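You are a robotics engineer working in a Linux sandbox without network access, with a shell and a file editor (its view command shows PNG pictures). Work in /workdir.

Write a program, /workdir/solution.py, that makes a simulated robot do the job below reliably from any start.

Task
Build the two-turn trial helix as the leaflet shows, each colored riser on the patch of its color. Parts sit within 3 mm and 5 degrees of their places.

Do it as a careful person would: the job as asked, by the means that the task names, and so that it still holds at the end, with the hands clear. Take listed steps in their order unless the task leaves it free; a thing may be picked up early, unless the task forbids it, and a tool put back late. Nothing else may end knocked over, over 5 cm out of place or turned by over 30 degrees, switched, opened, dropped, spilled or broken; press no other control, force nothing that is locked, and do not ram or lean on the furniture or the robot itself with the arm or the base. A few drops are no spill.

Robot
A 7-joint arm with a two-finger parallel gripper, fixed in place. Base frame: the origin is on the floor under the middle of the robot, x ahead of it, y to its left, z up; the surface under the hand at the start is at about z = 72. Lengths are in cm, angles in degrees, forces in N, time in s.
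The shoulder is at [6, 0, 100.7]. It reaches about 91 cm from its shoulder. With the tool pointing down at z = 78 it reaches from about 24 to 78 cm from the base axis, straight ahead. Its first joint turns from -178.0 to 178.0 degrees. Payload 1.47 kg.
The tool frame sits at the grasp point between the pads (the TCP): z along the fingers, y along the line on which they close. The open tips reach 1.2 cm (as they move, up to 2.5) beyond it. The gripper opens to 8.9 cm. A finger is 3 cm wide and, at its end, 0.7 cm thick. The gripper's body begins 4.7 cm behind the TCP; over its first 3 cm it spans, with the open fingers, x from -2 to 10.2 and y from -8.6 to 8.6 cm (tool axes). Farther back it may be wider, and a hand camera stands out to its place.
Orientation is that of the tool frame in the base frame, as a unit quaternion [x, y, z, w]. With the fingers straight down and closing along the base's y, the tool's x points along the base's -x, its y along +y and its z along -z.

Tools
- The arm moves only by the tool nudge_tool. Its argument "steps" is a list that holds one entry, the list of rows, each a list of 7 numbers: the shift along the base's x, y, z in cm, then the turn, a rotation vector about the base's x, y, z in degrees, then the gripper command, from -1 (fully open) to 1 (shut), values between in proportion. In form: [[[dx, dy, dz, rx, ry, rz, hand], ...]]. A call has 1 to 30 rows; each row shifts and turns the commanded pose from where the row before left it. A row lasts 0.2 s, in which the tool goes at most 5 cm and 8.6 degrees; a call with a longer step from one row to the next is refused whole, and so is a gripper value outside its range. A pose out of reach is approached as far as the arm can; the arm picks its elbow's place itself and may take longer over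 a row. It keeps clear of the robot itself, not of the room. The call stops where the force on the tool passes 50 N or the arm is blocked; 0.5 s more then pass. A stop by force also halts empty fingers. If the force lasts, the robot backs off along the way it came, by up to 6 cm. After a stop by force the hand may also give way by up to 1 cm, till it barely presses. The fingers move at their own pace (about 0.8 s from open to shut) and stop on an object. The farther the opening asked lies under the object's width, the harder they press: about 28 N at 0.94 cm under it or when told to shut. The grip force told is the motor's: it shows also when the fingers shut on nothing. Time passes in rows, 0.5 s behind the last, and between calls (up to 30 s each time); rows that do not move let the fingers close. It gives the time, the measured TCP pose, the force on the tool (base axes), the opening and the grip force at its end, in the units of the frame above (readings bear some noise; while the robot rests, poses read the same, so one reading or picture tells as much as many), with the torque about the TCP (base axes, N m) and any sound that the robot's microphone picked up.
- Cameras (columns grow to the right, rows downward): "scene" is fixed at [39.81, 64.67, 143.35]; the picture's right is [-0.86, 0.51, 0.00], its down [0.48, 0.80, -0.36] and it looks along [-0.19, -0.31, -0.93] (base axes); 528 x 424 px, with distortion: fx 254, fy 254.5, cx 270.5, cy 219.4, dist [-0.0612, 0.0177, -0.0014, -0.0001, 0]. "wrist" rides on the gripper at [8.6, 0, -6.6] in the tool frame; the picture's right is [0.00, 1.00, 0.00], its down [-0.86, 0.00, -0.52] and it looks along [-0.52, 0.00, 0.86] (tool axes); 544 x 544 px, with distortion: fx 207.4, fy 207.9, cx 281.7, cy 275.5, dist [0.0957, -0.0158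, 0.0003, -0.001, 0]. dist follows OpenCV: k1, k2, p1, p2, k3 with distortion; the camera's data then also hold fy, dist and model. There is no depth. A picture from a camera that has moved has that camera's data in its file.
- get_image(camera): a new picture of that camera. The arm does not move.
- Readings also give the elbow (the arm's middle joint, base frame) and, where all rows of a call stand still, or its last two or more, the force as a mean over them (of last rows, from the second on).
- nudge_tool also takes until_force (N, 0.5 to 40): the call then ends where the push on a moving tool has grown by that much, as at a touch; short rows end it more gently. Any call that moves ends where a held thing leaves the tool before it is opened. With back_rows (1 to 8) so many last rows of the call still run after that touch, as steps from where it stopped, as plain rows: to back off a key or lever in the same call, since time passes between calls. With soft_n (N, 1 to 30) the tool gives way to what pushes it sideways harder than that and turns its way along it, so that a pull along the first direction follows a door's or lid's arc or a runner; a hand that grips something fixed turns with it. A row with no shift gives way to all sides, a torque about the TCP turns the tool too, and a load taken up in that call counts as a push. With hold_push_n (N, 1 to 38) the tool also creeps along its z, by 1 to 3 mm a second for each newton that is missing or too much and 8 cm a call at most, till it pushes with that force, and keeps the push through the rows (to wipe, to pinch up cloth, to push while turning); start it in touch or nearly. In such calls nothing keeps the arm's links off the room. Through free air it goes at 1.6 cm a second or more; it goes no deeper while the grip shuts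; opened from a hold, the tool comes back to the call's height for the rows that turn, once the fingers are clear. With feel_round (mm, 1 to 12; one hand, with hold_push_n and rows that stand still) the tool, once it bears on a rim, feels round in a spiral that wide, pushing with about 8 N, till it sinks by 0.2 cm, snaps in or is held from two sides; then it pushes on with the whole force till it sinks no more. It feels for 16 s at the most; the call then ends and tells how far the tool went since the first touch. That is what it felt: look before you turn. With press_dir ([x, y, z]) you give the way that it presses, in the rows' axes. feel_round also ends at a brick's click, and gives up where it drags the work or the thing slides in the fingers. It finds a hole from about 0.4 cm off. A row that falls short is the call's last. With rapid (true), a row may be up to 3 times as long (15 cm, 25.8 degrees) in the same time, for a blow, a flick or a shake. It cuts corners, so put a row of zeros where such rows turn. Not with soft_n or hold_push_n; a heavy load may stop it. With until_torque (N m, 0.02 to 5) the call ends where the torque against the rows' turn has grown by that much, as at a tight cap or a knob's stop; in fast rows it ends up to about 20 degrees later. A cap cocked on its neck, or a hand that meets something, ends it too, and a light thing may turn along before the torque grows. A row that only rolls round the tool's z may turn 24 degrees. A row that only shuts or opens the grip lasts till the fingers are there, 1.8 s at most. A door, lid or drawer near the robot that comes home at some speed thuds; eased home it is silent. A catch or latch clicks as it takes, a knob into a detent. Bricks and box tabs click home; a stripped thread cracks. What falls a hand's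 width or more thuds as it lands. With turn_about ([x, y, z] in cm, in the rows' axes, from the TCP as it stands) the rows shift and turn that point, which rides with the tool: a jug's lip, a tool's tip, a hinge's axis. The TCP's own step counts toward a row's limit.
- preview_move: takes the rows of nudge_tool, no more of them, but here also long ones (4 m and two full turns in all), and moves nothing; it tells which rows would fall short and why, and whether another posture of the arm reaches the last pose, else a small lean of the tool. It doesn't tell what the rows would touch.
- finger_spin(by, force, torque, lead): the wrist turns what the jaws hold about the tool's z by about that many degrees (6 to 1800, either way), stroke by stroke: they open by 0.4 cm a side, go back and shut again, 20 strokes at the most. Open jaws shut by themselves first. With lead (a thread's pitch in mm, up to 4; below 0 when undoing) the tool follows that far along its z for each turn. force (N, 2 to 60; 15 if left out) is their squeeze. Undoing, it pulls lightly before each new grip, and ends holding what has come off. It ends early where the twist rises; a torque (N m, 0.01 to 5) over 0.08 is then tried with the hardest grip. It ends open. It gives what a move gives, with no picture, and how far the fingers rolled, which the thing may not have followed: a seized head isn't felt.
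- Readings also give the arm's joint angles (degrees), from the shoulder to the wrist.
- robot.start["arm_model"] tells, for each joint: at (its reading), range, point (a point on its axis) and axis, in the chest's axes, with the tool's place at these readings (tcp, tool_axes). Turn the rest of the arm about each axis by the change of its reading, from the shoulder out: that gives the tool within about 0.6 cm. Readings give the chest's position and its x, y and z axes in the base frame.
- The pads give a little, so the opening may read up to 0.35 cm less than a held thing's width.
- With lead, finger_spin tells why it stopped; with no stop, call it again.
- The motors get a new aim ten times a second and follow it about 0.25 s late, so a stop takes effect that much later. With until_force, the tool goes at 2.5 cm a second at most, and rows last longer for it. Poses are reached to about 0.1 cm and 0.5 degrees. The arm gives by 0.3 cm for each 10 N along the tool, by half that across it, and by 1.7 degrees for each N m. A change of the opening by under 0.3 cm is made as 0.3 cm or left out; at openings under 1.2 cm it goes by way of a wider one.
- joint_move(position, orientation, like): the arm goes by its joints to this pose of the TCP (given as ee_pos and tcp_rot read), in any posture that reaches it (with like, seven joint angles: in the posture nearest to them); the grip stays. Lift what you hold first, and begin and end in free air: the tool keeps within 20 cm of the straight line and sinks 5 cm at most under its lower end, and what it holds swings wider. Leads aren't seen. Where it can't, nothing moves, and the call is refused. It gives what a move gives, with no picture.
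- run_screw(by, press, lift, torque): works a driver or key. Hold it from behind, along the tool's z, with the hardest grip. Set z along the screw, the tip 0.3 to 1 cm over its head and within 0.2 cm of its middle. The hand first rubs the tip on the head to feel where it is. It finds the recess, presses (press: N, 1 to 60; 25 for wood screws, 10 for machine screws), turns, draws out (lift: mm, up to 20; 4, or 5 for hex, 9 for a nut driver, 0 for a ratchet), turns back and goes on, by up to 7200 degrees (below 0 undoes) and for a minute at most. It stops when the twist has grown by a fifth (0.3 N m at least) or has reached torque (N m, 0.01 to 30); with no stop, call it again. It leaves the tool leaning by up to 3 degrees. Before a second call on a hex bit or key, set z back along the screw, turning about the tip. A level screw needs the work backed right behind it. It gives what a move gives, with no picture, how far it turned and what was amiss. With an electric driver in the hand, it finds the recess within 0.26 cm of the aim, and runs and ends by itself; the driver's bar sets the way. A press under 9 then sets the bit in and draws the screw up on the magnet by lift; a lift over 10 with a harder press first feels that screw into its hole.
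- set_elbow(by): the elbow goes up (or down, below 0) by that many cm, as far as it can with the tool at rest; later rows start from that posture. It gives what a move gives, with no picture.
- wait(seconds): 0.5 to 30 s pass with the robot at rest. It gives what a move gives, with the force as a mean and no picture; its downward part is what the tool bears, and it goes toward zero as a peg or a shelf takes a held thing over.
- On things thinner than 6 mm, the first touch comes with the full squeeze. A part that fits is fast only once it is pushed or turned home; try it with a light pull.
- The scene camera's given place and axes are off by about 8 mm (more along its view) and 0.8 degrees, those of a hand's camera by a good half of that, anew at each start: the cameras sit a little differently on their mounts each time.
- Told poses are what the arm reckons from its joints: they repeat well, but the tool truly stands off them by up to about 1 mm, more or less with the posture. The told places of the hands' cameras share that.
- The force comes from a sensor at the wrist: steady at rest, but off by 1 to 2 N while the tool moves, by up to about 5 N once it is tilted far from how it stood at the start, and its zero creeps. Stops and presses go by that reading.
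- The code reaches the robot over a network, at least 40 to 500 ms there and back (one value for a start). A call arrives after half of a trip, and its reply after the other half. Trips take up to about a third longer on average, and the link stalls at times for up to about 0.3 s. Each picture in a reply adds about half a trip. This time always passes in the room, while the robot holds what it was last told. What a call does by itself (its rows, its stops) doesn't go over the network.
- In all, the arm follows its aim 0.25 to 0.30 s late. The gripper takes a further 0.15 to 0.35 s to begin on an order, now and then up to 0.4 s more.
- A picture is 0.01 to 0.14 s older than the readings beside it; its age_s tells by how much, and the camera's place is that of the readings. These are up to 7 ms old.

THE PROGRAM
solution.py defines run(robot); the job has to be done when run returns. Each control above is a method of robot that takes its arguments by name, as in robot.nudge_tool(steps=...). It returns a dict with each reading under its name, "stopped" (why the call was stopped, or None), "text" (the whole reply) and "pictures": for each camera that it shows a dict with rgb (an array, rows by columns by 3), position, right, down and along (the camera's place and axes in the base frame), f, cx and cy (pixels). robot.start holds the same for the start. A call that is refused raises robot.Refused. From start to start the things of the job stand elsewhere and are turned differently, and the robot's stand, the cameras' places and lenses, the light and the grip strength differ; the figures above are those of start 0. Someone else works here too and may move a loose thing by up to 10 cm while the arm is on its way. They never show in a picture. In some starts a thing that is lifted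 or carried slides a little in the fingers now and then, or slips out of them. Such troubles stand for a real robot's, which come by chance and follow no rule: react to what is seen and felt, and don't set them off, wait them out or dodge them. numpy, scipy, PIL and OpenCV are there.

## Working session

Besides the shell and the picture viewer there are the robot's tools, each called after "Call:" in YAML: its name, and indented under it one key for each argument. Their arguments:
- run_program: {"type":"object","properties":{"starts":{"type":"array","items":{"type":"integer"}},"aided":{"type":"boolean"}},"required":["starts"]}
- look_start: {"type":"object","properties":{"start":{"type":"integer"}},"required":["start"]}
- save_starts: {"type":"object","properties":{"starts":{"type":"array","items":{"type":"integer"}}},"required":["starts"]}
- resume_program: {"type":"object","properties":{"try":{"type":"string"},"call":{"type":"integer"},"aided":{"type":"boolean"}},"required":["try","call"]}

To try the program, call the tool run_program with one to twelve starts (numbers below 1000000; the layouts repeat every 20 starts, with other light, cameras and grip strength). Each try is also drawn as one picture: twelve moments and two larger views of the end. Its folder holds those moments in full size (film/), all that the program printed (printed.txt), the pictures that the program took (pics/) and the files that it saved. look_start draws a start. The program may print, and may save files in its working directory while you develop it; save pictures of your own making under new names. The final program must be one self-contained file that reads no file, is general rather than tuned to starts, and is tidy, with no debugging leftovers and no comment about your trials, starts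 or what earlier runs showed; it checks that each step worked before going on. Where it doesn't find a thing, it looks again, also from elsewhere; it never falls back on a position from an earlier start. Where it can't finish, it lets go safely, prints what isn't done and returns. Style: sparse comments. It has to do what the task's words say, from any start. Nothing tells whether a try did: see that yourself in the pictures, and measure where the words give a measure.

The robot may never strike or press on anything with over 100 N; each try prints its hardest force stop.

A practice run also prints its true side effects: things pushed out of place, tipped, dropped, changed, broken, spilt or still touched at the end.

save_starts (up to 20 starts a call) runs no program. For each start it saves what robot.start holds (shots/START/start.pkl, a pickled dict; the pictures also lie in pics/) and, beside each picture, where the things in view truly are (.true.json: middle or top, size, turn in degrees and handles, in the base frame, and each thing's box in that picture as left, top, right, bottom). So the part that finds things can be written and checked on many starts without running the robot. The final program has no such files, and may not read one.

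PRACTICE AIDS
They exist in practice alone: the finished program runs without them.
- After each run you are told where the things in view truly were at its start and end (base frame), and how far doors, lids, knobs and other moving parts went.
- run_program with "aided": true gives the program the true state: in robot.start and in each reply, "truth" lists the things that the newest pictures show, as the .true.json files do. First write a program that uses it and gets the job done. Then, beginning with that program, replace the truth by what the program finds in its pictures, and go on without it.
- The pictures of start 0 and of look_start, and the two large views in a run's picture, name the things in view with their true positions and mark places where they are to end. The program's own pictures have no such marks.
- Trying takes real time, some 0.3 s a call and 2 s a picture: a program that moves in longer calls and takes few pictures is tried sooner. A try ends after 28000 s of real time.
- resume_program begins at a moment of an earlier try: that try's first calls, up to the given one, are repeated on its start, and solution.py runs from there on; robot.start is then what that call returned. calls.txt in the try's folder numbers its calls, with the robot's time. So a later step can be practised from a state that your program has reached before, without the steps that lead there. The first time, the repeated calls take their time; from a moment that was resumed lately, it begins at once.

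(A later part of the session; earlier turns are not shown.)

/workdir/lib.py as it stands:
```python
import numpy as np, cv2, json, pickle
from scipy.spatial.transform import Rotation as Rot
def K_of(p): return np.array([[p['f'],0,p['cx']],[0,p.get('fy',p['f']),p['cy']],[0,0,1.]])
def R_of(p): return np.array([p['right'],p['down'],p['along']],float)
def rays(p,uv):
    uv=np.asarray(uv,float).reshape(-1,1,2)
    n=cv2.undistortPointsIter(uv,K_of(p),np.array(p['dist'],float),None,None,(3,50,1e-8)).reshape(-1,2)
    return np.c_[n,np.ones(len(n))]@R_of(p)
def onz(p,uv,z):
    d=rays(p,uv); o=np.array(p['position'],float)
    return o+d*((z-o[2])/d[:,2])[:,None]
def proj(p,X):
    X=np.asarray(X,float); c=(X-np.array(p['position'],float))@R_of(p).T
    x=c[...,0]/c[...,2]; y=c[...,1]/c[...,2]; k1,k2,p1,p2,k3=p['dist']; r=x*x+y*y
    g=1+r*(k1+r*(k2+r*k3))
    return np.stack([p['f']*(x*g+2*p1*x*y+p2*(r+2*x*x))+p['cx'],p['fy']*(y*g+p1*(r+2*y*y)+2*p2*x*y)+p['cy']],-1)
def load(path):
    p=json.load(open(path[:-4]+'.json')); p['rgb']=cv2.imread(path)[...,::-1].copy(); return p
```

View /workdir/v/a.png

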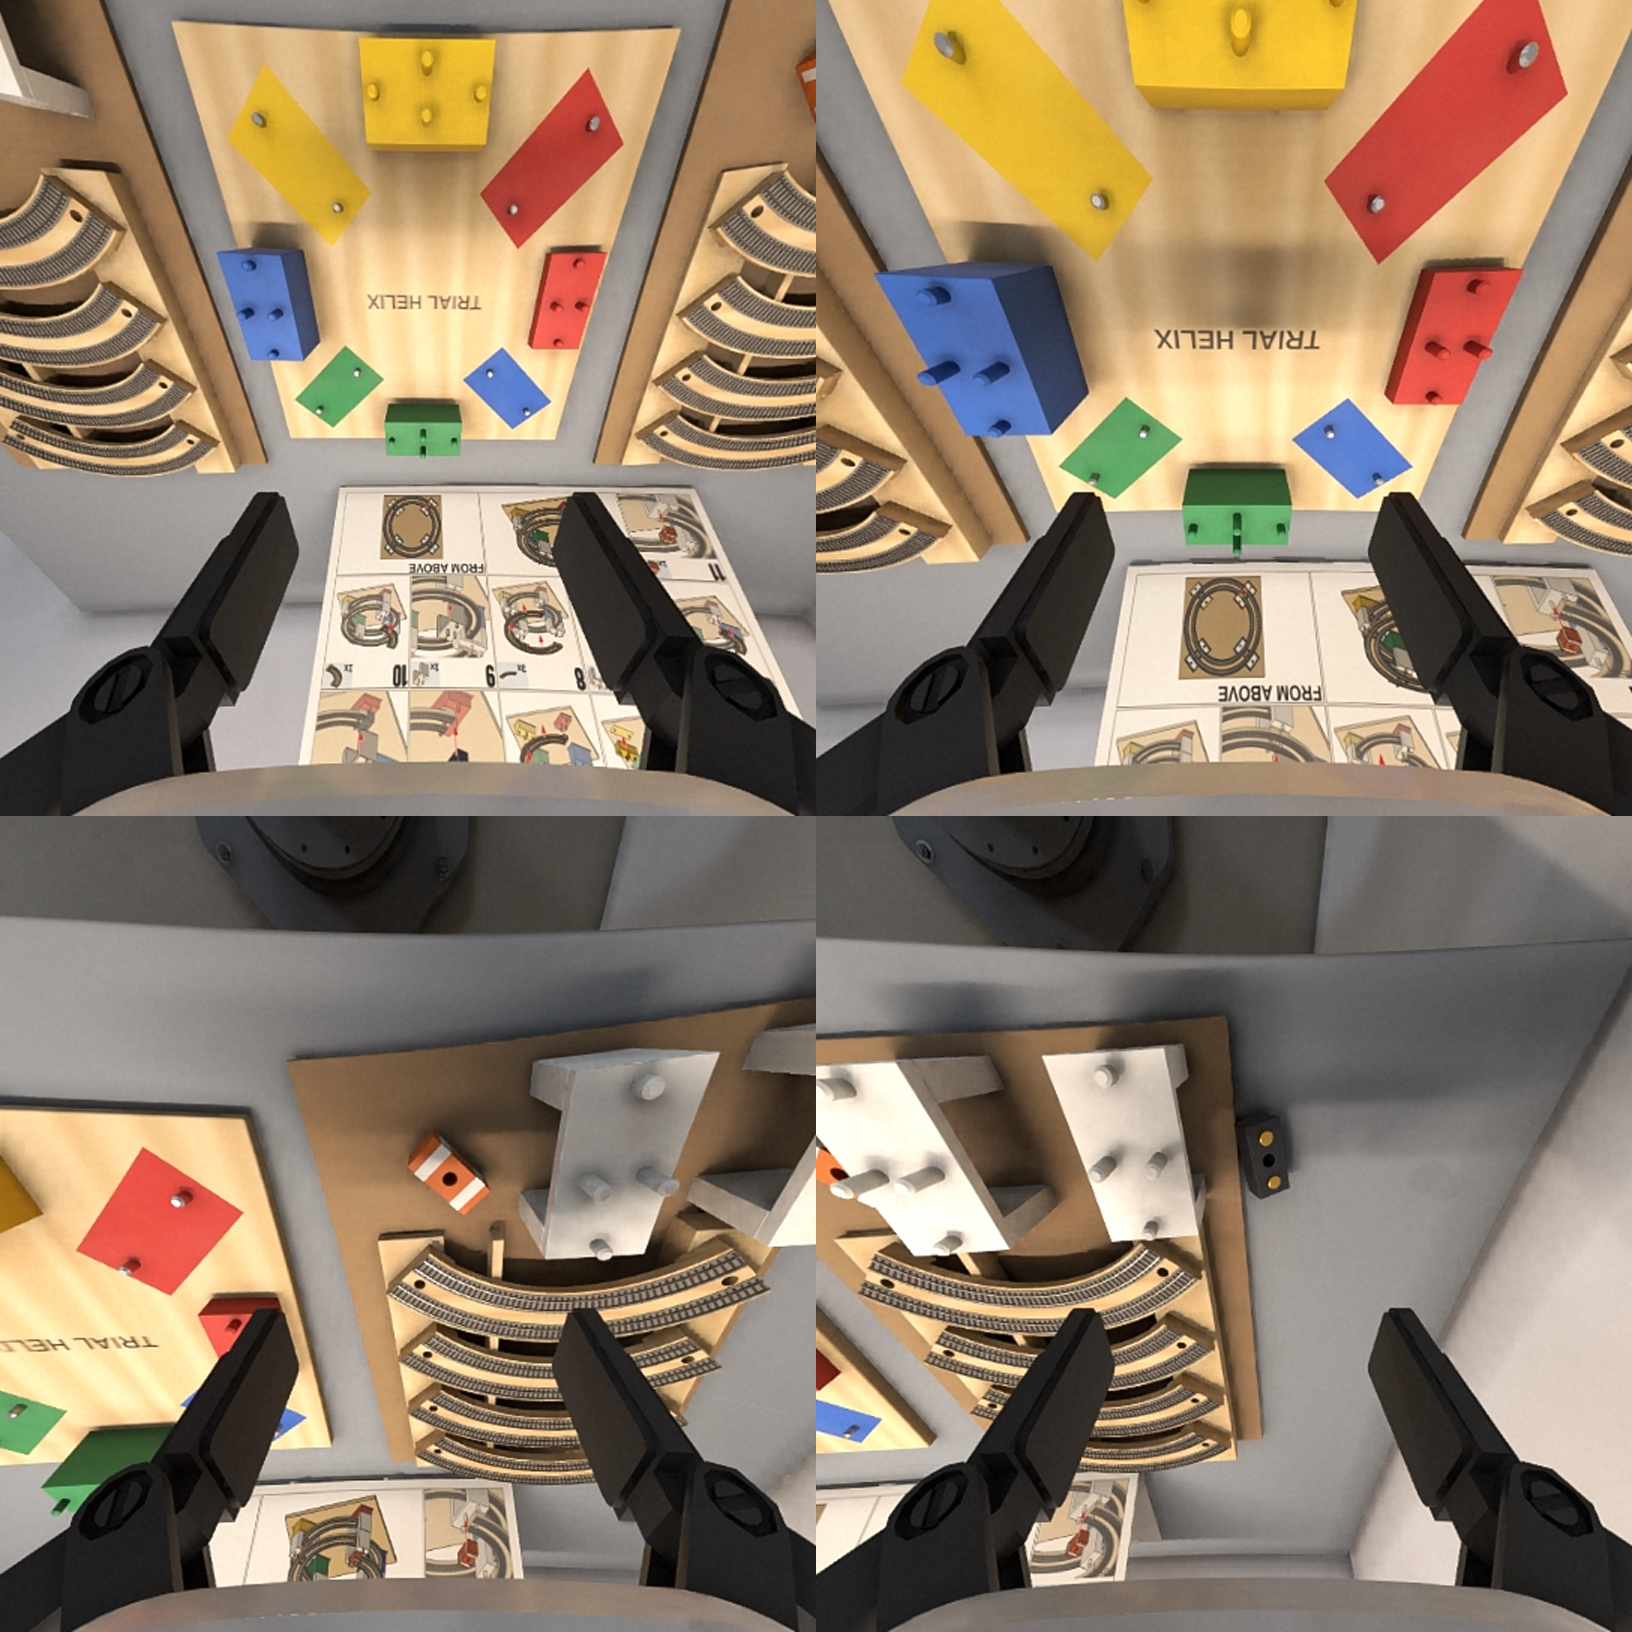

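View /workdir/v/b.png

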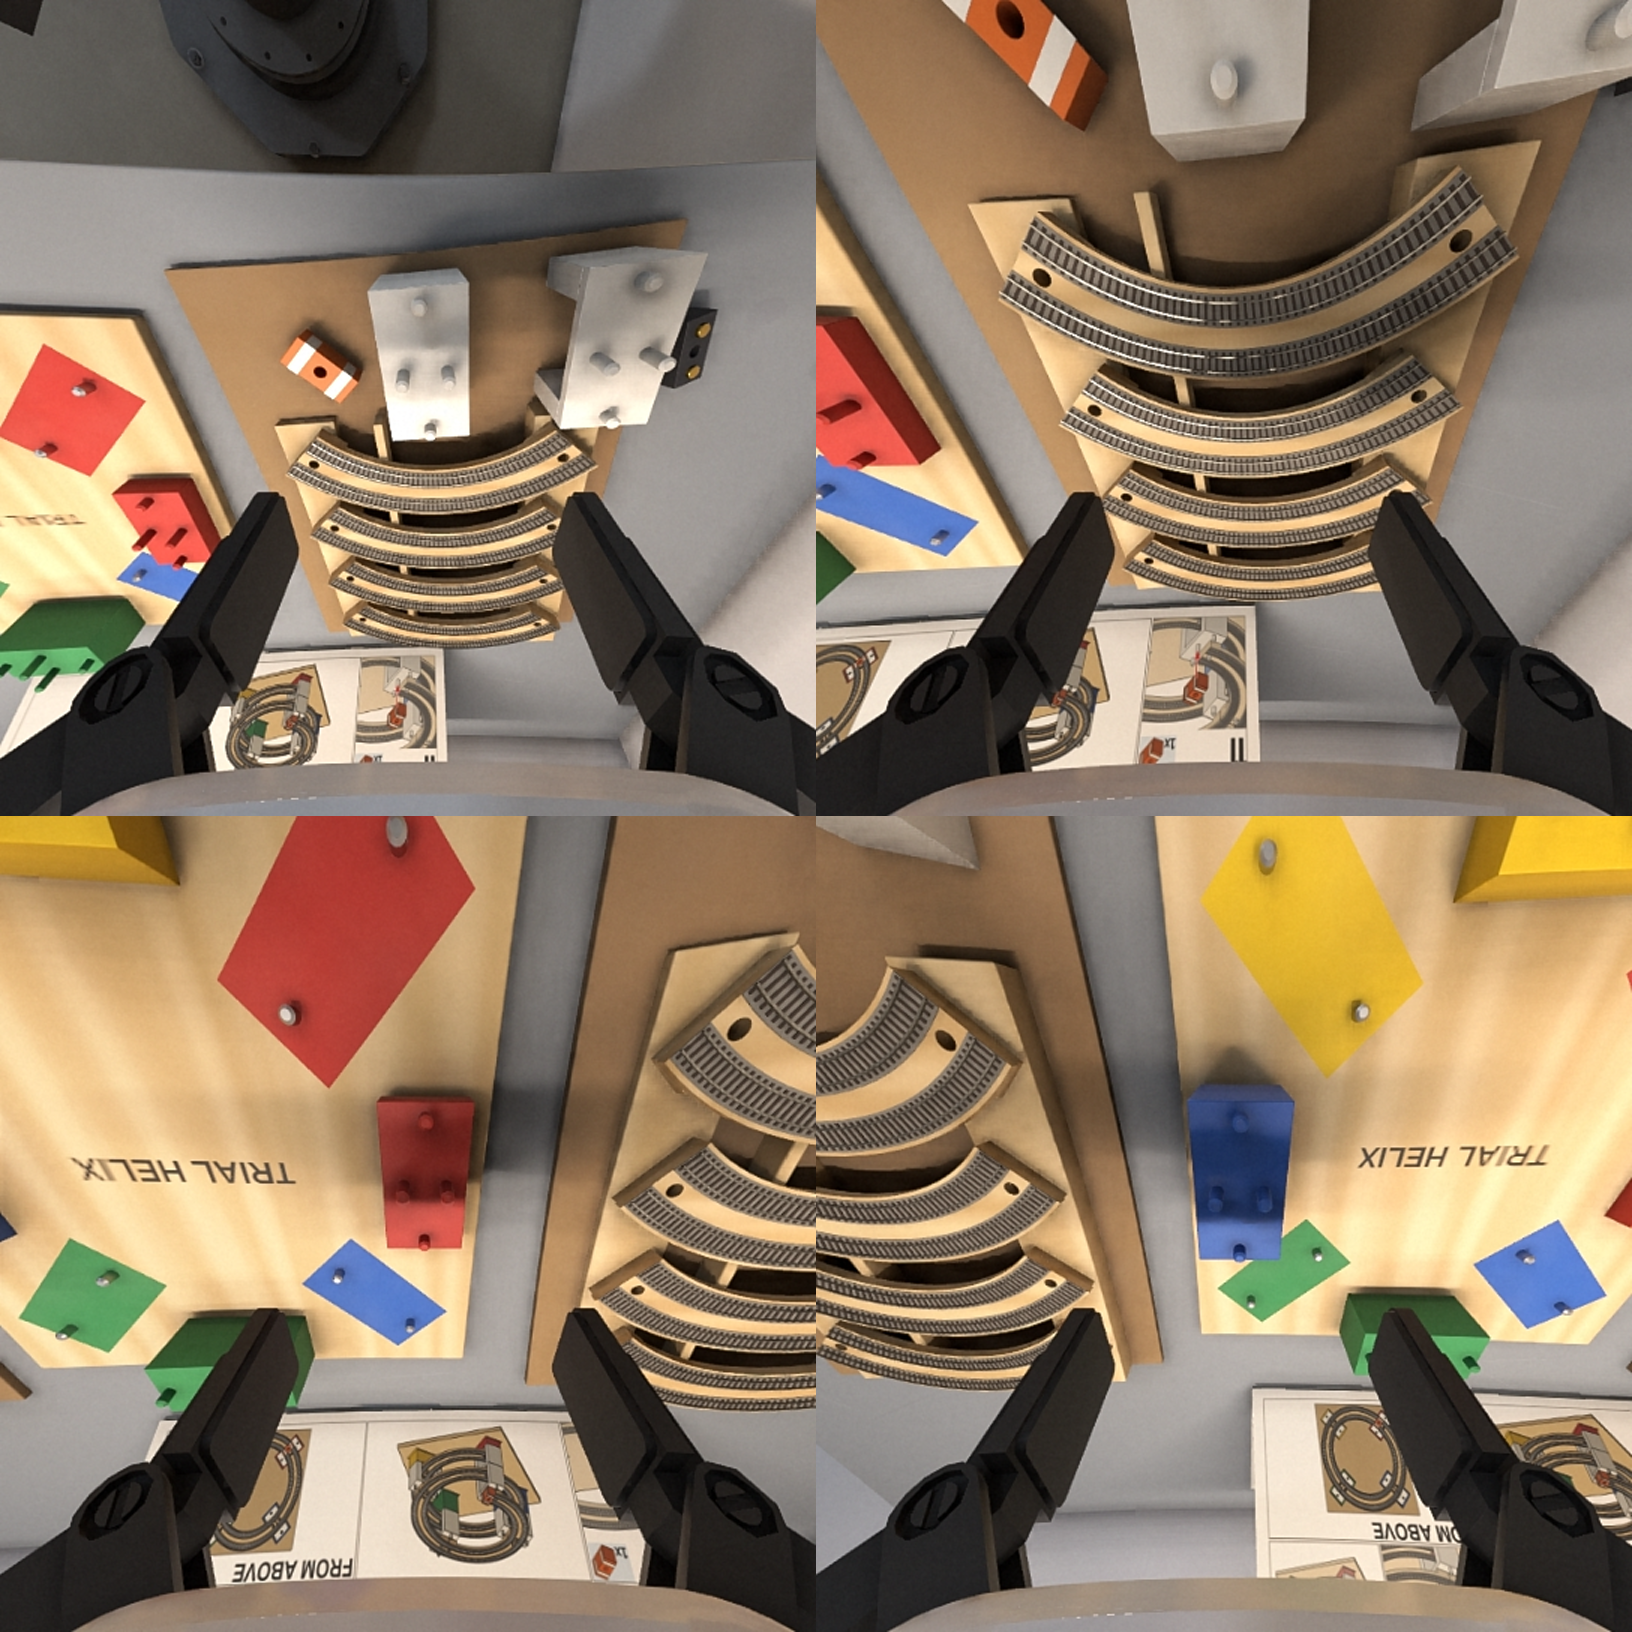

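```bash
cd /workdir; python3 - <<'E'
import json,numpy as np,pickle
for n in range(20):
    t=json.load(open(f'shots/{n}/pics/000_scene.true.json'))['things']
    s=pickle.load(open(f'shots/{n}/start.pkl','rb'))
    b=t[0]; A=[x for x in t if x['name']=='roadbed arc']
    o=[]
    for side in (A[0::2],A[1::2]):
        c=np.array([x['centre'][:2] for x in side]); y=np.radians(side[0]['yaw']+90); d=np.array([np.cos(y),np.sin(y)])
        far=c[0]+d*(3*6.12+1.4); o.append((round(np.hypot(far[0]-6,far[1]),1), round(np.degrees(np.arctan2(far[1],far[0]-6)-y)), np.round(np.linalg.norm(np.diff(c,axis=0),axis=1),1).tolist(),[x['tilt'] for x in side]))
    print(n,[(float(a),b,c,d) for a,b,c,d in o],s['joint angles'][6])
E
cat > devmove.py <<'E'
import numpy as np, pickle
from scipy.spatial.transform import Rotation as Rot
def down(yaw,pitch=0,roll=0): return Rot.from_euler('z',yaw,degrees=True)*Rot.from_quat([0,1,0,0])*Rot.from_euler('yx',[pitch,roll],degrees=True)
class M:
    def __init__(s,robot):
        s.robot=robot; s.r=robot.start; s.p=np.array(s.r['ee_pos']); s.R=Rot.from_quat(s.r['tcp_rot']); s.hand=-1; s.log=[]
    def rows(s,rows,**k):
        for i in range(0,len(rows),30):
            s.r=s.robot.nudge_tool(steps=[[list(map(float,x)) for x in rows[i:i+30]]],**k)
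        return s.r
    def move(s,p,R=None,step=3,**k):
        R=s.R if R is None else R
        d=np.array(p)-s.p; w=(R*s.R.inv()).as_rotvec(degrees=True)
        n=int(max(1,np.ceil(np.linalg.norm(d)/step),np.ceil(np.linalg.norm(w)/8)))
        s.rows([[*(d/n),*(w/n),s.hand]]*n,**k); s.p=np.array(p,float); s.R=R
        e=(Rot.from_quat(s.r['tcp_rot'])*R.inv()).as_rotvec(degrees=True)
        if s.r['stopped']: s.p=np.array(s.r['ee_pos']); s.R=Rot.from_quat(s.r['tcp_rot'])
        return np.round(np.array(s.r['ee_pos'])-p,2),np.round(e,2),s.r['stopped']
    def pic(s,tag=''):
        r=s.robot.get_image(camera='wrist'); p=dict(r['pictures']['wrist']); p['tag']=tag
        for k in('ee_pos','tcp_rot','grip_width','joint angles'): p[k]=s.r[k]
        s.log.append(p); return r
    def save(s): pickle.dump(s.log,open('log.pkl','wb'))
E
cp devmove.py solution.py; cat >> solution.py <<'E'
def run(robot):
    m=M(robot)
    print(m.move([42,31,98],down(-60)))
    print(m.move([42,31,98],down(-135)))
    for i in range(2): print('zero',m.move(m.p))
    for d in [(.05,0,0),(.05,0,0),(0,.1,0),(0,0,-1),(0,0,-1),(-.1,0,0),(0,0,0)]: print(d,m.move(m.p+d))
    r=m.pic('top'); print(r.keys(), r['text'])
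    for yaw in (-135,-225,-135,-45):
        print(m.move([42.8,31,90],down(yaw))); m.pic('cal')
    for yaw,pitch in((-45,25),(-45,-20),(-135,25),(-135,-20),(-225,25),(-225,-20)):
        print(m.move([42.8,31,88],down(yaw,pitch))); m.pic('cal')
    m.move([42.8,31,88],down(-135))
    for h in (-1,-.5,-.2,0,.2,.5,1):
        m.hand=h; m.rows([[0]*6+[h]]*2); 
        print('hand',h,m.r['grip_width'],m.r['finger_force'],m.r['time'])
        m.move([42.8,31,76.2]); m.pic('finger')
        print(m.move([42.8,31,73.5],step=.1,until_force=3),m.r['ee_pos'],m.r['ft_force'],m.r['time'])
        print(m.move(m.p+[0,0,2]))
    print(m.r['text'])
    m.hand=-1
    m.move([42.8,31,90])
    def around(c,z,poses,tag):
        for yaw,pitch,dz,back in poses:
            R=down(yaw,pitch)
            m.move([m.p[0],m.p[1],90]); p=np.array([c[0],c[1],z+dz])-back*down(yaw).apply([1,0,0])
            m.move([p[0],p[1],90],R); print(tag,m.move(p,R)); m.pic(tag)
    around((12.5,42.6),82,[(-40,0,0,3),(-130,0,0,3),(-220,0,0,3),(-220,-25,2,-2),(-130,-25,2,-2)],'arch')
    around((18.9,49.9),82,[(-130,0,0,3),(-220,0,0,0),(-40,0,0,0),(-40,-25,2,-5)],'arc')
    around((30.6,63.9),80,[(-40,0,0,0),(-130,0,0,0),(-130,-25,2,0),(-220,0,0,0),(-220,-25,2,-5)],'arcfar')
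    around((18.4,38.7),81.5,[(-220,0,0,4),(-130,0,0,4),(-40,0,0,4),(-40,-25,2,0)],'orange')
    around((4.2,52.3),81.5,[(-40,0,0,4),(-130,0,0,4),(-220,0,0,4),(-220,-25,2,0)],'black')
    m.move([m.p[0],m.p[1],92],down(-135))
    for x in (70,72,74,76,78):
        for pitch in (0,10):
            p=np.array([6+x*np.cos(1.15),x*np.sin(1.15),76]); R=down(-114,pitch)
            r=robot.preview_move(steps=[[[*map(float,p-m.p),*map(float,(R*m.R.inv()).as_rotvec(degrees=True)),-1]]]); print(x,pitch,r['text'])
    print(r.keys())
    m.save()
E
```

```text
0 [(68.6, 19, [6.0, 6.2], [0, 0, 0]), (72.6, -29, [6.1, 6.1], [0, 0, 0])] -90.3
1 [(70.6, 25, [6.2, 6.1], [0, 0, 0]), (69.8, -23, [6.2, 6.1], [0, 0, 0])] -139.0
2 [(68.6, 22, [6.1, 6.1], [0, 0, 0]), (72.6, -29, [6.1, 6.1], [0, 0, 0])] -135.0
3 [(75.3, 26, [6.1, 6.1], [0, 0, 0]), (75.0, -26, [6.0, 6.2], [0, 0, 0])] -129.1
4 [(64.4, 14, [6.0, 6.2], [0, 0, 0]), (77.9, -35, [6.1, 6.2], [0, 0, 0])] -145.2
5 [(70.6, 25, [6.2, 6.1], [0, 0, 0]), (70.4, -25, [6.1, 6.2], [0, 0, 0])] -125.2
6 [(65.6, 13, [6.2, 6.1], [0, 0, 0]), (77.5, -35, [6.1, 6.1], [0, 0, 0])] 137.0
7 [(73.5, 21, [6.1, 6.2], [0, 0, 0]), (77.1, -27, [6.1, 6.2], [0, 0, 0])] -121.4
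8 [(65.9, 17, [6.2, 6.1], [0, 0, 0]), (75.2, -32, [6.2, 6.1], [0, 0, 0])] -119.6
9 [(78.8, 18, [6.1, 6.1], [0, 0, 0]), (82.5, -24, [6.2, 6.1], [0, 0, 0])] -139.2
10 [(70.3, 17, [6.2, 6.1], [0, 0, 0]), (79.5, -30, [6.1, 6.1], [0, 0, 0])] -129.8
11 [(71.8, 21, [6.1, 6.1], [0, 0, 0]), (77.1, -27, [6.1, 6.2], [0, 0, 0])] -112.1
12 [(67.3, 16, [6.1, 6.1], [0, 0, 0]), (75.2, -32, [6.1, 6.1], [0, 0, 0])] -130.2
13 [(69.4, 24, [6.2, 6.0], [0, 0, 0]), (72.3, -36, [6.1, 6.2], [0, 0, 0])] -116.3
14 [(67.0, 18, [6.1, 6.1], [0, 0, 0]), (75.2, -32, [6.1, 6.1], [0, 0, 0])] -91.5
15 [(72.9, 29, [6.1, 6.1], [0, 0, 0]), (68.5, -21, [6.1, 6.1], [0, 0, 0])] -101.4
16 [(79.5, 18, [6.1, 6.1], [0, 0, 0]), (81.5, -25, [6.2, 6.0], [0, 0, 0])] -117.0
17 [(74.5, 19, [6.1, 6.1], [0, 0, 0]), (77.4, -27, [6.2, 6.2], [0, 0, 0])] -149.7
18 [(67.5, 19, [6.1, 6.1], [0, 0, 0]), (75.2, -32, [6.1, 6.1], [0, 0, 0])] -138.8
19 [(72.9, 29, [6.1, 6.2], [0, 0, 0]), (68.5, -21, [6.2, 6.1], [0, 0, 0])] -136.4
```

Call:
run_program:
  starts: [0]
  aided: true

```text
start 0: the program ran to its end; ended at 249 s after 168 calls; force stops 0; side effects: none; picture: runs/003_start0/film.png
truly, at the start (base frame, cm): helix baseboard middle [42.8, 31.0, 72.8], turned -45.0 degrees; red riser middle [34.7, 39.1, 74.3], turned 45.0 degrees; yellow riser middle [34.7, 22.9, 74.8], turned -45.0 degrees; green riser middle [51.4, 39.4, 75.4], turned -45.0 degrees; blue riser middle [50.9, 22.8, 75.9], turned 45.0 degrees; arch riser middle [6.0, 48.1, 75.5], turned 50.0 degrees; arch riser middle [12.5, 42.6, 75.5], turned 50.0 degrees; arch riser middle [48.7, 5.0, 75.5], turned 39.0 degrees; arch riser middle [55.9, 0.7, 75.5], turned 45.0 degrees; arch riser middle [60.8, -9.6, 75.2], turned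 -166.0 degrees; roadbed arc middle [17.9, 48.9, 74.2], turned -40.0 degrees; roadbed arc middle [61.7, 6.6, 74.2], turned -45.0 degrees; roadbed arc middle [21.8, 53.5, 74.2], turned -40.0 degrees; roadbed arc middle [66.0, 10.9, 74.2], turned -45.0 degrees; roadbed arc middle [25.8, 58.2, 74.2], turned -40.0 degrees; roadbed arc middle [70.3, 15.2, 74.2], turned -45.0 degrees
truly, at the end (base frame, cm): helix baseboard middle [42.8, 31.0, 72.8], turned -45.0 degrees; red riser middle [34.7, 39.1, 74.3], turned 45.0 degrees; yellow riser middle [34.7, 22.9, 74.8], turned -45.0 degrees; green riser middle [51.4, 39.4, 75.4], turned -45.0 degrees; blue riser middle [50.9, 22.8, 75.9], turned 45.0 degrees; arch riser middle [6.0, 48.1, 75.5], turned 50.0 degrees; arch riser middle [12.5, 42.6, 75.5], turned 50.0 degrees; arch riser middle [48.7, 5.0, 75.5], turned 39.0 degrees; arch riser middle [55.9, 0.7, 75.5], turned 45.0 degrees; arch riser middle [60.8, -9.6, 75.2], turned -166.0 degrees; roadbed arc middle [17.9, 48.9, 74.2], turned -40.0 degrees; roadbed arc middle [61.7, 6.6, 74.2], turned -45.0 degrees; roadbed arc middle [21.8, 53.5, 74.2], turned -40.0 degrees; roadbed arc middle [66.0, 10.9, 74.2], turned -45.0 degrees; roadbed arc middle [25.8, 58.2, 74.2], turned -40.0 degrees; roadbed arc middle [70.3, 15.2, 74.2], turned -45.0 degrees
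42.78, 31.02, 75.34] [0.2, -0.4, 0.4] 102.4
(array([-0.04,  0.01, -0.09]), array([ 0.04, -0.11, -0.  ]), None)
time: 103.4
ee_pos: [42.74, 31.03, 77.25]
tcp_rot: [0.924, 0.383, 0.002, -0.001]
ft_force: [0.2, -0.4, 0.1]
wrist_torque: [0.05, 0.04, 0.02]
grip_width: 0.0
finger_force: 22.8
joint angles: [59.5, 21.7, -19.2, 126.1, 12.7, 33.8, -14.1]
elbow: [15.31, 12.4, 126.1]
joints allow a turn about the tool's z of: [220.0, -210.0]
chest position: [0.01, 0.01, 100.7]
chest axes: [[1.0, 0.0, 0.0], [0.0, 1.0, 0.0], [0.0, 0.0, 1.0]]
arch (array([ 0.08,  0.07, -0.08]), array([-0.04, -0.11,  0.01]), None)
arch (array([ 0.07,  0.04, -0.08]), array([-0.05,  0.1 ,  0.05]), None)
arch (array([0.08, 0.04, 0.01]), array([-0.18,  0.19,  0.12]), None)
arch (array([ 0.1 ,  0.06, -0.02]), array([-0.02,  0.21,  0.12]), None)
arch (array([0.06, 0.04, 0.  ]), array([-0.26, -0.15, -0.01]), None)
arc (array([ 0.1 , -0.05, -0.07]), array([ 0. ,  0. , -0.1]), None)
arc (array([0.09, 0.04, 0.03]), array([-0.15, -0.07,  0.01]), None)
arc (array([0.1 , 0.02, 0.04]), array([0.  , 0.  , 0.12]), None)
arc (array([ 0.11, -0.01,  0.01]), array([0.04, 0.17, 0.11]), None)
arcfar (array([ 0.1 , -0.03, -0.07]), array([0.15, 0.07, 0.23]), None)
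arcfar (array([ 0.06,  0.01, -0.01]), array([ 0.05, -0.1 ,  0.16]), None)
arcfar (array([-0.02, -0.3 , -0.12]), array([ 14.27, -12.25,   0.31]), None)
arcfar (array([ 0.08, -0.22, -0.06]), array([-12.19, -14.3 ,  -0.06]), None)
arcfar (array([-0.  , -0.18,  0.01]), array([-12.16, -14.48,   0.09]), None)
orange (array([-0.01, -0.25, -0.12]), array([-12.15, -14.2 ,   0.04]), None)
orange (array([ 0.05, -0.15, -0.1 ]), array([ 14.13, -12.33,   0.12]), None)
orange (array([ 0.03, -0.18, -0.11]), array([12.38, 14.49, -0.1 ]), None)
orange (array([-0.01, -0.24, -0.11]), array([12.31, 14.54,  0.06]), None)
black (array([-0.05, -0.25, -0.03]), array([12.41, 14.23,  0.15]), None)
black (array([ 0.  , -0.22, -0.08]), array([ 14.35, -12.24,   0.17]), None)
black (array([ 0.01, -0.15, -0.02]), array([-12.18, -14.3 ,   0.19]), None)
black (array([ 0.08, -0.22, -0.04]), array([-1.239e+01, -1.438e+01, -1.000e-02]), None)
70 0 every row is in reach
70 10 every row is in reach
72 0 every row is in reach
72 10 every row is in reach
74 0 every row is in reach
74 10 every row is in reach
76 0 every row is in reach
76 10 every row is in reach
78 0 every row is in reach
78 10 every row is in reach
dict_keys(['stopped', 'text', 'every row is in reach', 'truth', 'pictures'])
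```

```bash
cd /workdir; head -62 runs/003_start0/printed.txt | cut -c1-260; ls runs/003_start0
```

```text
(array([ 0.06, -0.15, -0.1 ]), array([ 0.27,  0.24, -0.1 ]), None)
(array([ 0.01, -0.08, -0.07]), array([ 0.04, -0.11,  0.03]), None)
zero (array([ 0.01, -0.08, -0.07]), array([ 0.04, -0.11,  0.18]), None)
zero (array([ 0.01, -0.08, -0.07]), array([ 0.04, -0.11,  0.18]), None)
(0.05, 0, 0) (array([-0.04, -0.08, -0.07]), array([ 0.04, -0.11,  0.18]), None)
(0.05, 0, 0) (array([ 0.  , -0.12, -0.06]), array([ 0.04, -0.11,  0.18]), None)
(0, 0.1, 0) (array([-0.03, -0.06, -0.07]), array([ 0.04, -0.11,  0.18]), None)
(0, 0, -1) (array([-0.01, -0.07, -0.07]), array([0.  , 0.  , 0.18]), None)
(0, 0, -1) (array([ 0.  , -0.07, -0.08]), array([ 0.04, -0.11,  0.18]), None)
(-0.1, 0, 0) (array([-0.02, -0.01, -0.1 ]), array([ 0.04, -0.11,  0.18]), None)
(0, 0, 0) (array([-0.02, -0.01, -0.11]), array([ 0.04, -0.11,  0.18]), None)
dict_keys(['stopped', 'text', 'taken', 'truth', 'pictures']) taken
(array([ 0.05, -0.08, -0.07]), array([0.  , 0.  , 0.18]), None)
(array([-0.01, -0.07, -0.05]), array([-0.04, -0.11, -0.03]), None)
(array([-0.01, -0.09, -0.05]), array([ 0.19, -0.17,  0.03]), None)
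(array([ 0.01, -0.09, -0.07]), array([0.26, 0.02, 0.08]), None)
(array([ 0.08, -0.15, -0.03]), array([ 0.26, -0.11,  0.12]), None)
(array([ 0.02, -0.12, -0.05]), array([ 0.08,  0.  , -0.15]), None)
(array([ 0.01, -0.04, -0.04]), array([ 0.27, -0.04,  0.12]), None)
(array([ 0.03, -0.08, -0.02]), array([ 0.12, -0.35,  0.29]), None)
(array([ 0.03, -0.09, -0.06]), array([-0.12, -0.2 ,  0.08]), None)
(array([ 0.01, -0.07, -0.04]), array([ 0.06, -0.1 ,  0.23]), None)
hand -1 8.87 0.1 50.3
(array([ 0.03, -0.05,  0.61]), array([ 0.15, -0.06,  0.03]), "stopped in row 22: the force on the tool changed by as much as was asked; the commanded pose now lies on the row's line, as far along as the tool got") [42.83, 30.95, 74.11] [-0.5, -0.3, 0.5] 57.7
(array([-0.08, -0.06, -0.05]), array([0., 0., 0.]), None)
hand -0.5 6.68 0.1 60.4
(array([ 0.02, -0.04,  1.33]), array([0., 0., 0.]), "stopped in row 16: the force on the tool changed by as much as was asked; the commanded pose now lies on the row's line, as far along as the tool got") [42.82, 30.96, 74.83] [-0.5, -0.4, 0.9] 66.0
(array([-0.03,  0.03, -0.04]), array([0., 0., 0.]), None)
hand -0.2 5.27 0.0 68.7
(array([-0.02,  0.04,  1.64]), array([0., 0., 0.]), "stopped in row 14: the force on the tool changed by as much as was asked; the commanded pose now lies on the row's line, as far along as the tool got") [42.78, 31.04, 75.14] [-0.2, -0.4, 0.7] 73.8
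(array([-0.05, -0.06, -0.08]), array([-0.  , -0.  ,  0.15]), None)
hand 0 4.48 0.0 76.5
(array([-0.03, -0.01,  1.75]), array([0., 0., 0.]), "stopped in row 12: the force on the tool changed by as much as was asked; the commanded pose now lies on the row's line, as far along as the tool got") [42.77, 30.99, 75.25] [0.4, -0.2, 0.3] 81.1
(array([-0.08, -0.04, -0.03]), array([0.11, 0.04, 0.  ]), None)
hand 0.2 3.6 0.1 83.5
(array([0.  , 0.02, 1.84]), array([0., 0., 0.]), "stopped in row 10: the force on the tool changed by as much as was asked; the commanded pose now lies on the row's line, as far along as the tool got") [42.8, 31.02, 75.34] [0.1, -0.1, 0.6] 87.9
(array([-0.01, -0.05, -0.08]), array([0., 0., 0.]), None)
hand 0.5 2.2 0.1 90.5
(array([ 0.02, -0.03,  1.91]), array([0., 0., 0.]), "stopped in row 10: the force on the tool changed by as much as was asked; the commanded pose now lies on the row's line, as far along as the tool got") [42.82, 30.97, 75.41] [0.0, -0.1, 0.1] 95.2
(array([-0.02,  0.  ,  0.  ]), array([0.11, 0.04, 0.15]), None)
hand 1 0.0 22.7 98.1
(array([-0.02,  0.02,  1.84]), array([0., 0., 0.]), "stopped in row 11: the force on the tool changed by as much as was asked; the commanded pose now lies on the row's line, as far along as the tool got") [42.78, 31.02, 75.34] [0.2, -0.4, 0.4] 102.4
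(array([-0.04,  0.01, -0.09]), array([ 0.04, -0.11, -0.  ]), None)
time: 103.4
ee_pos: [42.74, 31.03, 77.25]
tcp_rot: [0.924, 0.383, 0.002, -0.001]
ft_force: [0.2, -0.4, 0.1]
wrist_torque: [0.05, 0.04, 0.02]
grip_width: 0.0
finger_force: 22.8
joint angles: [59.5, 21.7, -19.2, 126.1, 12.7, 33.8, -14.1]
elbow: [15.31, 12.4, 126.1]
joints allow a turn about the tool's z of: [220.0, -210.0]
chest position: [0.01, 0.01, 100.7]
chest axes: [[1.0, 0.0, 0.0], [0.0, 1.0, 0.0], [0.0, 0.0, 1.0]]
arch (array([ 0.08,  0.07, -0.08]), array([-0.04, -0.11,  0.01]), None)
arch (array([ 0.07,  0.04, -0.08]), array([-0.05,  0.1 ,  0.05]), None)
arch (array([0.08, 0.04, 0.01]), array([-0.18,  0.19,  0.12]), None)
arch (array([ 0.1 ,  0.06, -0.02]), array([-0.02,  0.21,  0.12]), None)
arch (array([0.06, 0.04, 0.  ]), array([-0.26, -0.15, -0.01]), None)
arc (array([ 0.1 , -0.05, -0.07]), array([ 0. ,  0. , -0.1]), None)
arc (array([0.09, 0.04, 0.03]), array([-0.15, -0.07,  0.01]), None)
calls.txt
film
film.png
log.pkl
pics
printed.txt
solution.py
```

```bash
cd /workdir; cat >> lib.py <<'E'
def sheet(ims,path,cols=3,size=544):
    rows=-(-len(ims)//cols); h=max(int(i.shape[0]*size/i.shape[1]) for i in ims)
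    M=np.zeros((rows*h,cols*size,3),np.uint8)
    for i,im in enumerate(ims):
        im=cv2.resize(im,(size,int(im.shape[0]*size/im.shape[1])),interpolation=cv2.INTER_CUBIC)
        M[(i//cols)*h:(i//cols)*h+im.shape[0],(i%cols)*size:(i%cols+1)*size]=im
    cv2.imwrite(path,M[...,::-1])
E
python3 - <<'E'
from lib import *
L=pickle.load(open('runs/003_start0/log.pkl','rb'))
print([(i,p['tag']) for i,p in enumerate(L)])
print(L[0]['position'],L[0]['right'],L[0]['dist'],L[0]['f'])
sheet([L[i]['rgb'] for i in (20,21,22,24,25,26,27,29,30)],'v/a.png')
E
```

```text
[(0, 'top'), (1, 'cal'), (2, 'cal'), (3, 'cal'), (4, 'cal'), (5, 'cal'), (6, 'cal'), (7, 'cal'), (8, 'cal'), (9, 'cal'), (10, 'cal'), (11, 'finger'), (12, 'finger'), (13, 'finger'), (14, 'finger'), (15, 'finger'), (16, 'finger'), (17, 'finger'), (18, 'arch'), (19, 'arch'), (20, 'arch'), (21, 'arch'), (22, 'arch'), (23, 'arc'), (24, 'arc'), (25, 'arc'), (26, 'arc'), (27, 'arcfar'), (28, 'arcfar'), (29, 'arcfar'), (30, 'arcfar'), (31, 'arcfar'), (32, 'orange'), (33, 'orange'), (34, 'orange'), (35, 'orange'), (36, 'black'), (37, 'black'), (38, 'black'), (39, 'black')]
[ 48.09  37.28 102.58] [ 0.71   -0.7043 -0.001 ] [ 0.0957 -0.0158  0.0003 -0.001   0.    ] 207.4
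```

View /workdir/v/a.png

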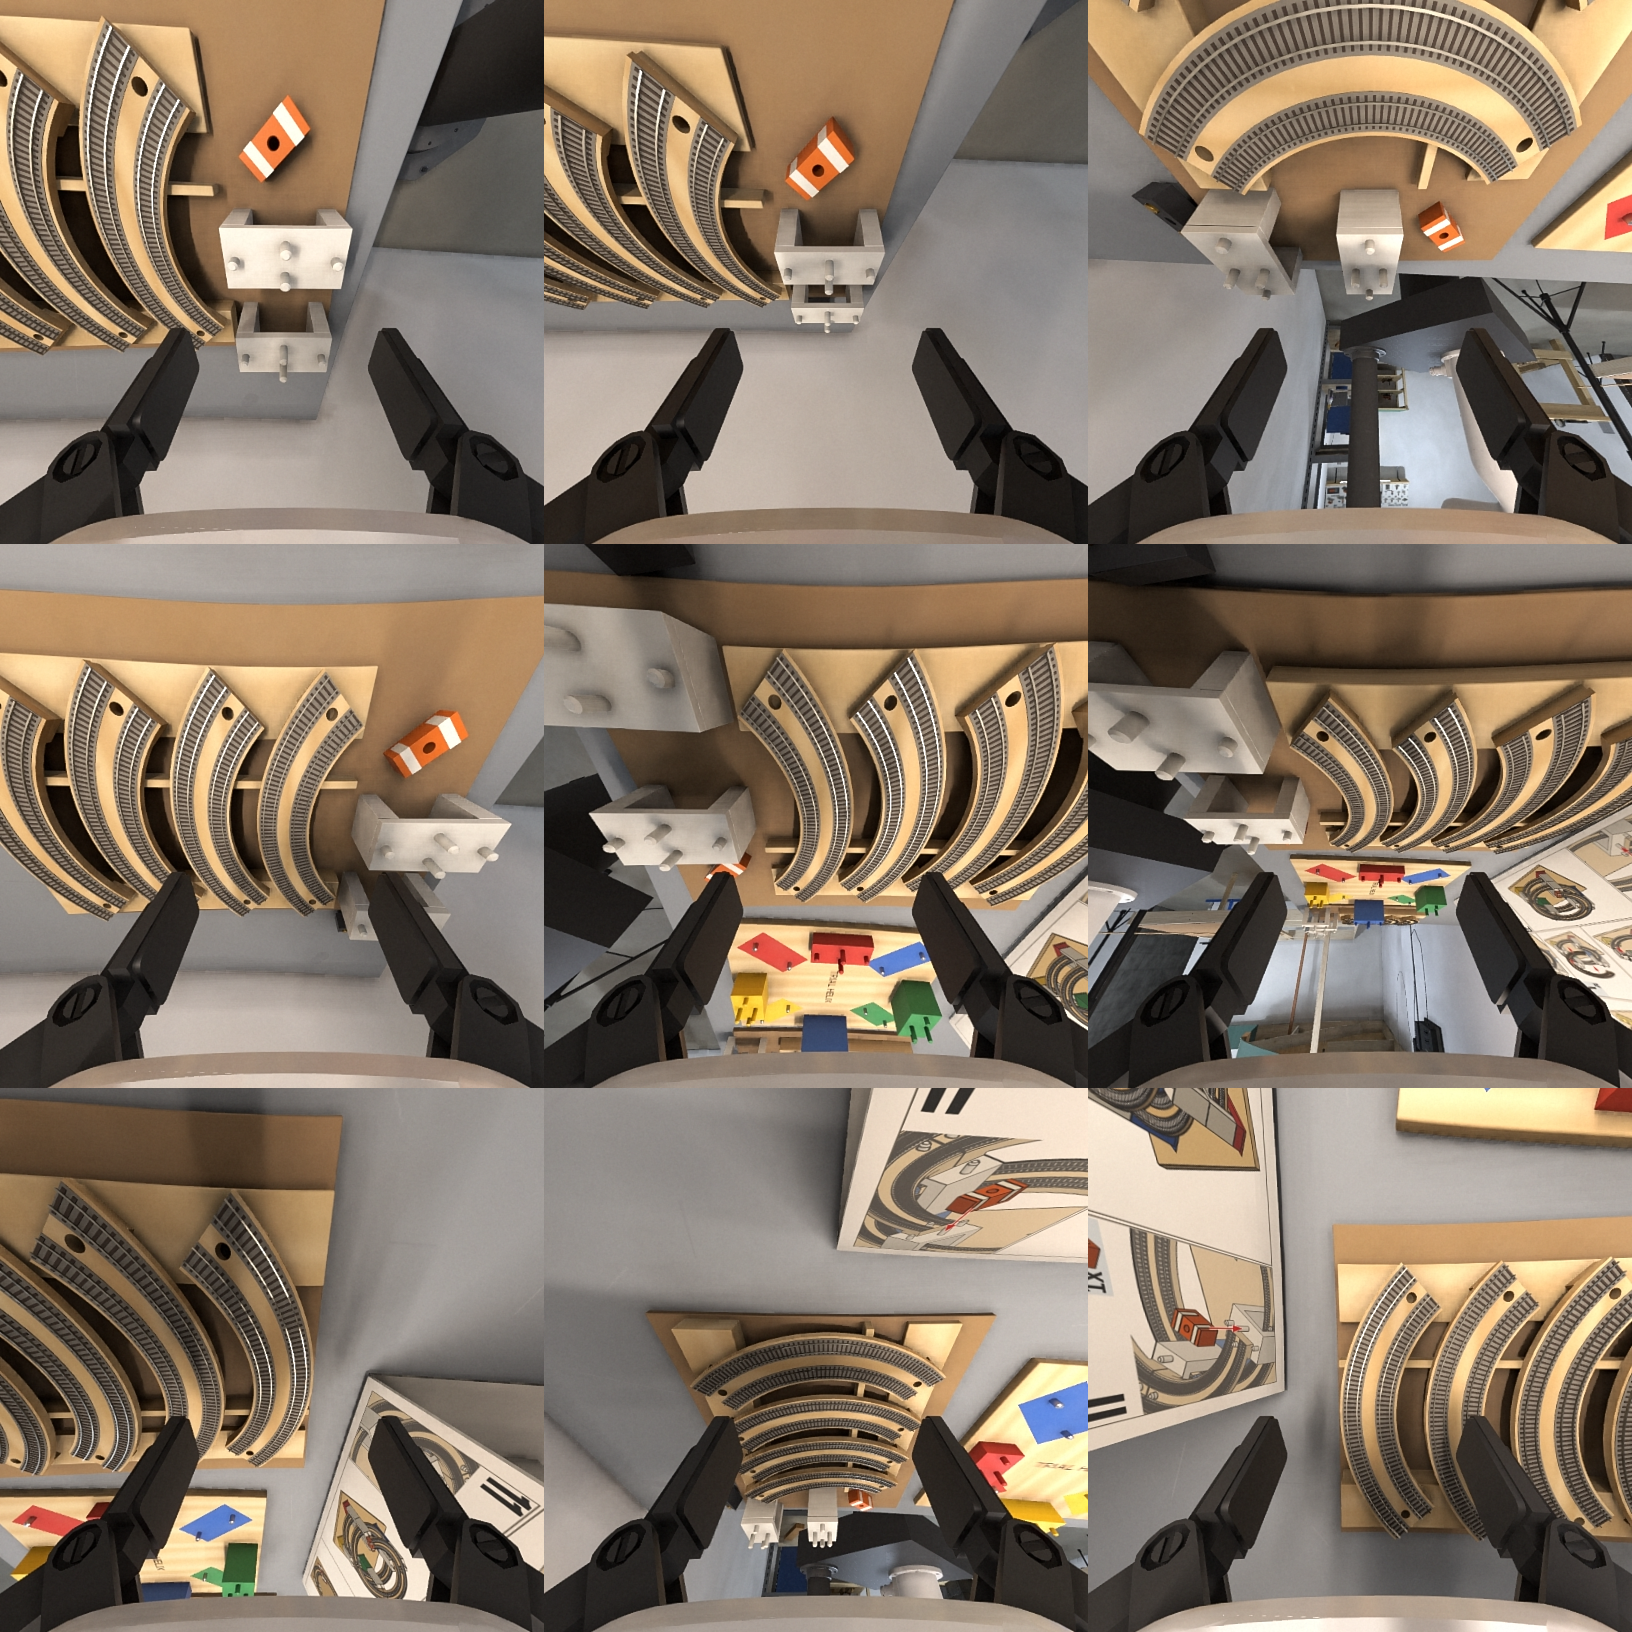

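```bash
cd /workdir; cat > meas.py <<'E'
from lib import *
from scipy.optimize import least_squares
def T_of(p):
    T=np.eye(4); T[:3,:3]=Rot.from_matrix(R_of(p).T).as_matrix(); T[:3,3]=p['position']; return T
def se3(v):
    T=np.eye(4); T[:3,:3]=Rot.from_rotvec(v[3:]).as_matrix(); T[:3,3]=v[:3]; return T
def corrected(p,cal):
    T=T_of(p)@se3(cal); q=dict(p); q['position']=T[:3,3]; q['right'],q['down'],q['along']=T[:3,:3].T; return q
def ap(T,X): return X@T[:3,:3].T+T[:3,3]
def seg(a,b,n):
    a=np.array(a,float);b=np.array(b,float);t=np.linspace(.12,.88,n)[:,None]
    return a+(b-a)*t, np.tile((b-a)/np.linalg.norm(b-a),(n,1))
def poly(V,n):
    r=[seg(V[i],V[(i+1)%len(V)],n) for i in range(len(V))]
    return np.vstack([x[0] for x in r]),np.vstack([x[1] for x in r])
def rz(d): return se3(np.r_[0,0,0,0,0,np.radians(d)])
def search(p,X,Tn,L,sign=None):
    uv=proj(p,X); t=proj(p,X+.01*Tn)-uv; t/=np.linalg.norm(t,axis=1)[:,None]; n=np.c_[t[:,1],-t[:,0]]
    s=np.arange(-L-1,L+1.01,.5); im=p['rgb'].astype(np.float32); pr=0
    for k in(-1,0,1):
        q=(uv[:,None]+s[None,:,None]*n[:,None]+k*t[:,None]).astype(np.float32)
        pr=pr+cv2.remap(im,q[...,0],q[...,1],cv2.INTER_CUBIC)/3
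    d=pr[:,2:]-pr[:,:-2]
    g=np.linalg.norm(d,axis=2) if sign is None else np.maximum(d.sum(2)*sign[:,None]/1.7,0)
    s=s[1:-1]; i=np.argmax((g*np.exp(-.5*(s/L)**2))[:,1:-1],1)+1; k=np.arange(len(i))
    a,b,c=g[k,i-1],g[k,i],g[k,i+1]; off=s[i]+.5*np.clip(.5*(a-c)/np.minimum(a-2*b+c,-1e-6),-1,1)
    c3=(X-np.array(p['position']))@R_of(p).T
    ok=(b>8)&(b>=a)&(b>=c)&(uv>6).all(1)&(uv[:,0]<538)&(uv[:,1]<495)&~((uv[:,1]>320)&(np.abs(uv[:,0]-282)>75))&(c3[:,2]>0)&(np.hypot(c3[:,0],c3[:,1])<1.7*c3[:,2])
    return uv+off[:,None]*n,n,ok
def ortho(p,T,xr,yr,S=40):
    a,b=np.meshgrid(np.arange(*xr,1/S),np.arange(yr[1],yr[0],-1/S))
    uv=proj(p,ap(T,np.stack([a,b,0*a],-1))).astype(np.float32)
    return cv2.remap(p['rgb'],uv[...,0],uv[...,1],cv2.INTER_CUBIC)
E
python3 - <<'E'
from meas import *
L=pickle.load(open('runs/003_start0/log.pkl','rb'))
# told mount
Ms=[]
for p in L:
    E=np.eye(4);E[:3,:3]=Rot.from_quat(p['tcp_rot']).as_matrix();E[:3,3]=p['ee_pos']; M=np.linalg.inv(E)@T_of(p); Ms.append(np.r_[M[:3,3],M[:3,:3].T.ravel()])
print(np.round(np.median(Ms,0),4),np.round(np.std(Ms,0),4))
def board(g):
    R,l,w=g[:3]; P=[];Tn=[]
    for k in range(4):
        X,t=poly([(R-l,-w,0),(R+l,-w,0),(R+l,w,0),(R-l,w,0)],10); P.append(ap(rz(90*k),X));Tn.append(ap(rz(90*k),t))
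    X,t=poly([(-g[3],-g[3],0),(g[3],-g[3],0),(g[3],g[3],0),(-g[3],g[3],0)],30); P.append(ap(rz(45),X));Tn.append(ap(rz(45),t))
    return np.vstack(P),np.vstack(Tn)
V=L[:11]
x=np.r_[np.zeros(6),42.8,31,72.9,0,0,np.pi,12,4.1,2.4,14.5]
for Lr in (14,10,6,4,2,2):
    X,Tn=board(x[12:]); B=se3(x[6:12]); obs=[search(corrected(p,x[:6]),ap(B,X),Tn@B[:3,:3].T,Lr) for p in V]
    def res(x):
        X=ap(se3(x[6:12]),board(x[12:])[0])
        return np.concatenate([((proj(corrected(p,x[:6]),X)-u)*n).sum(1)[ok] for p,(u,n,ok) in zip(V,obs)])
    r=least_squares(res,x,loss='cauchy',f_scale=Lr/8); x=r.x
    print(Lr,np.round(x[:3],3),np.round(np.degrees(x[3:6]),3),np.round(x[6:9],3),np.round(Rot.from_rotvec(x[9:12]).as_euler('xyz',degrees=True),3),np.round(x[12:],3),np.median(abs(r.fun)))
np.save('cal0.npy',x)
# per-view residual pose
for p,(u,n,ok) in zip(V,obs):
    X=board(x[12:])[0]; q=corrected(p,x[:6])
    f=lambda d:((proj(q,ap(se3(x[6:12])@se3(d),X))-u)*n).sum(1)[ok]
    r=least_squares(f,np.zeros(6),loss='cauchy',f_scale=.25); print(np.round(r.x[:3],3),np.round(np.degrees(r.x[3:]),2),np.round(np.median(abs(r.fun)),3))
E
```

```text
[ 8.6749e+00 -3.6700e-02 -6.6537e+00 -2.0000e-04  1.0000e+00  9.0000e-04
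 -8.5640e-01  4.0000e-04 -5.1630e-01 -5.1630e-01 -6.0000e-04  8.5640e-01] [0.0522 0.0525 0.037  0.0011 0.     0.0019 0.0009 0.0014 0.0014 0.0014
 0.0017 0.0009]
14 [-0.094 -0.251  0.398] [-0.081  0.126  0.014] [42.796 31.137 72.976] [-8.40000e-02 -2.80000e-02  1.79732e+02] [11.987  4.087  2.393 14.423] 0.16156551207774345
10 [-0.097 -0.257  0.408] [-0.089  0.132  0.01 ] [42.794 31.138 72.98 ] [-1.12000e-01 -4.00000e-03  1.79725e+02] [11.98   4.085  2.39  14.412] 0.1287376641419571
6 [-0.101 -0.259  0.395] [-0.086  0.142  0.012] [42.793 31.139 72.964] [-1.18000e-01  5.00000e-03  1.79725e+02] [11.993  4.09   2.393 14.426] 0.113496255189271
4 [-0.104 -0.255  0.395] [-0.079  0.151  0.012] [42.793 31.139 72.965] [-1.17000e-01  1.30000e-02  1.79728e+02] [11.993  4.09   2.393 14.425] 0.10517604330461444
2 [-0.109 -0.251  0.39 ] [-0.067  0.162  0.014] [42.792 31.14  72.96 ] [-1.1300e-01  2.4000e-02  1.7973e+02] [11.998  4.091  2.393 14.431] 0.09301757392959095
2 [-0.11  -0.25   0.391] [-0.064  0.165  0.016] [42.792 31.14  72.961] [-1.11000e-01  2.70000e-02  1.79729e+02] [11.998  4.091  2.393 14.431] 0.09297808742199709
[ 0.006 -0.014  0.006] [0.04 0.03 0.01] 0.076
[-0.003 -0.009 -0.026] [ 0.    0.06 -0.01] 0.076
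[ 0.014 -0.001  0.024] [ 0.03 -0.01 -0.  ] 0.064
[-0.004 -0.004 -0.015] [-0.02  0.06 -0.  ] 0.081
[ 0.002  0.011 -0.003] [-0.06  0.01  0.  ] 0.063
[ 0.002  0.004 -0.006] [-0.02  0.02  0.01] 0.055
[0.001 0.019 0.002] [-0.06 -0.02  0.02] 0.069
[-0.007  0.005  0.019] [0.01 0.03 0.01] 0.056
[-0.003  0.009 -0.024] [-0.04  0.    0.  ] 0.075
[-0.004 -0.013  0.03 ] [ 0.   -0.08 -0.02] 0.064
[0.009 0.005 0.011] [ 0.01  0.01 -0.01] 0.075
```

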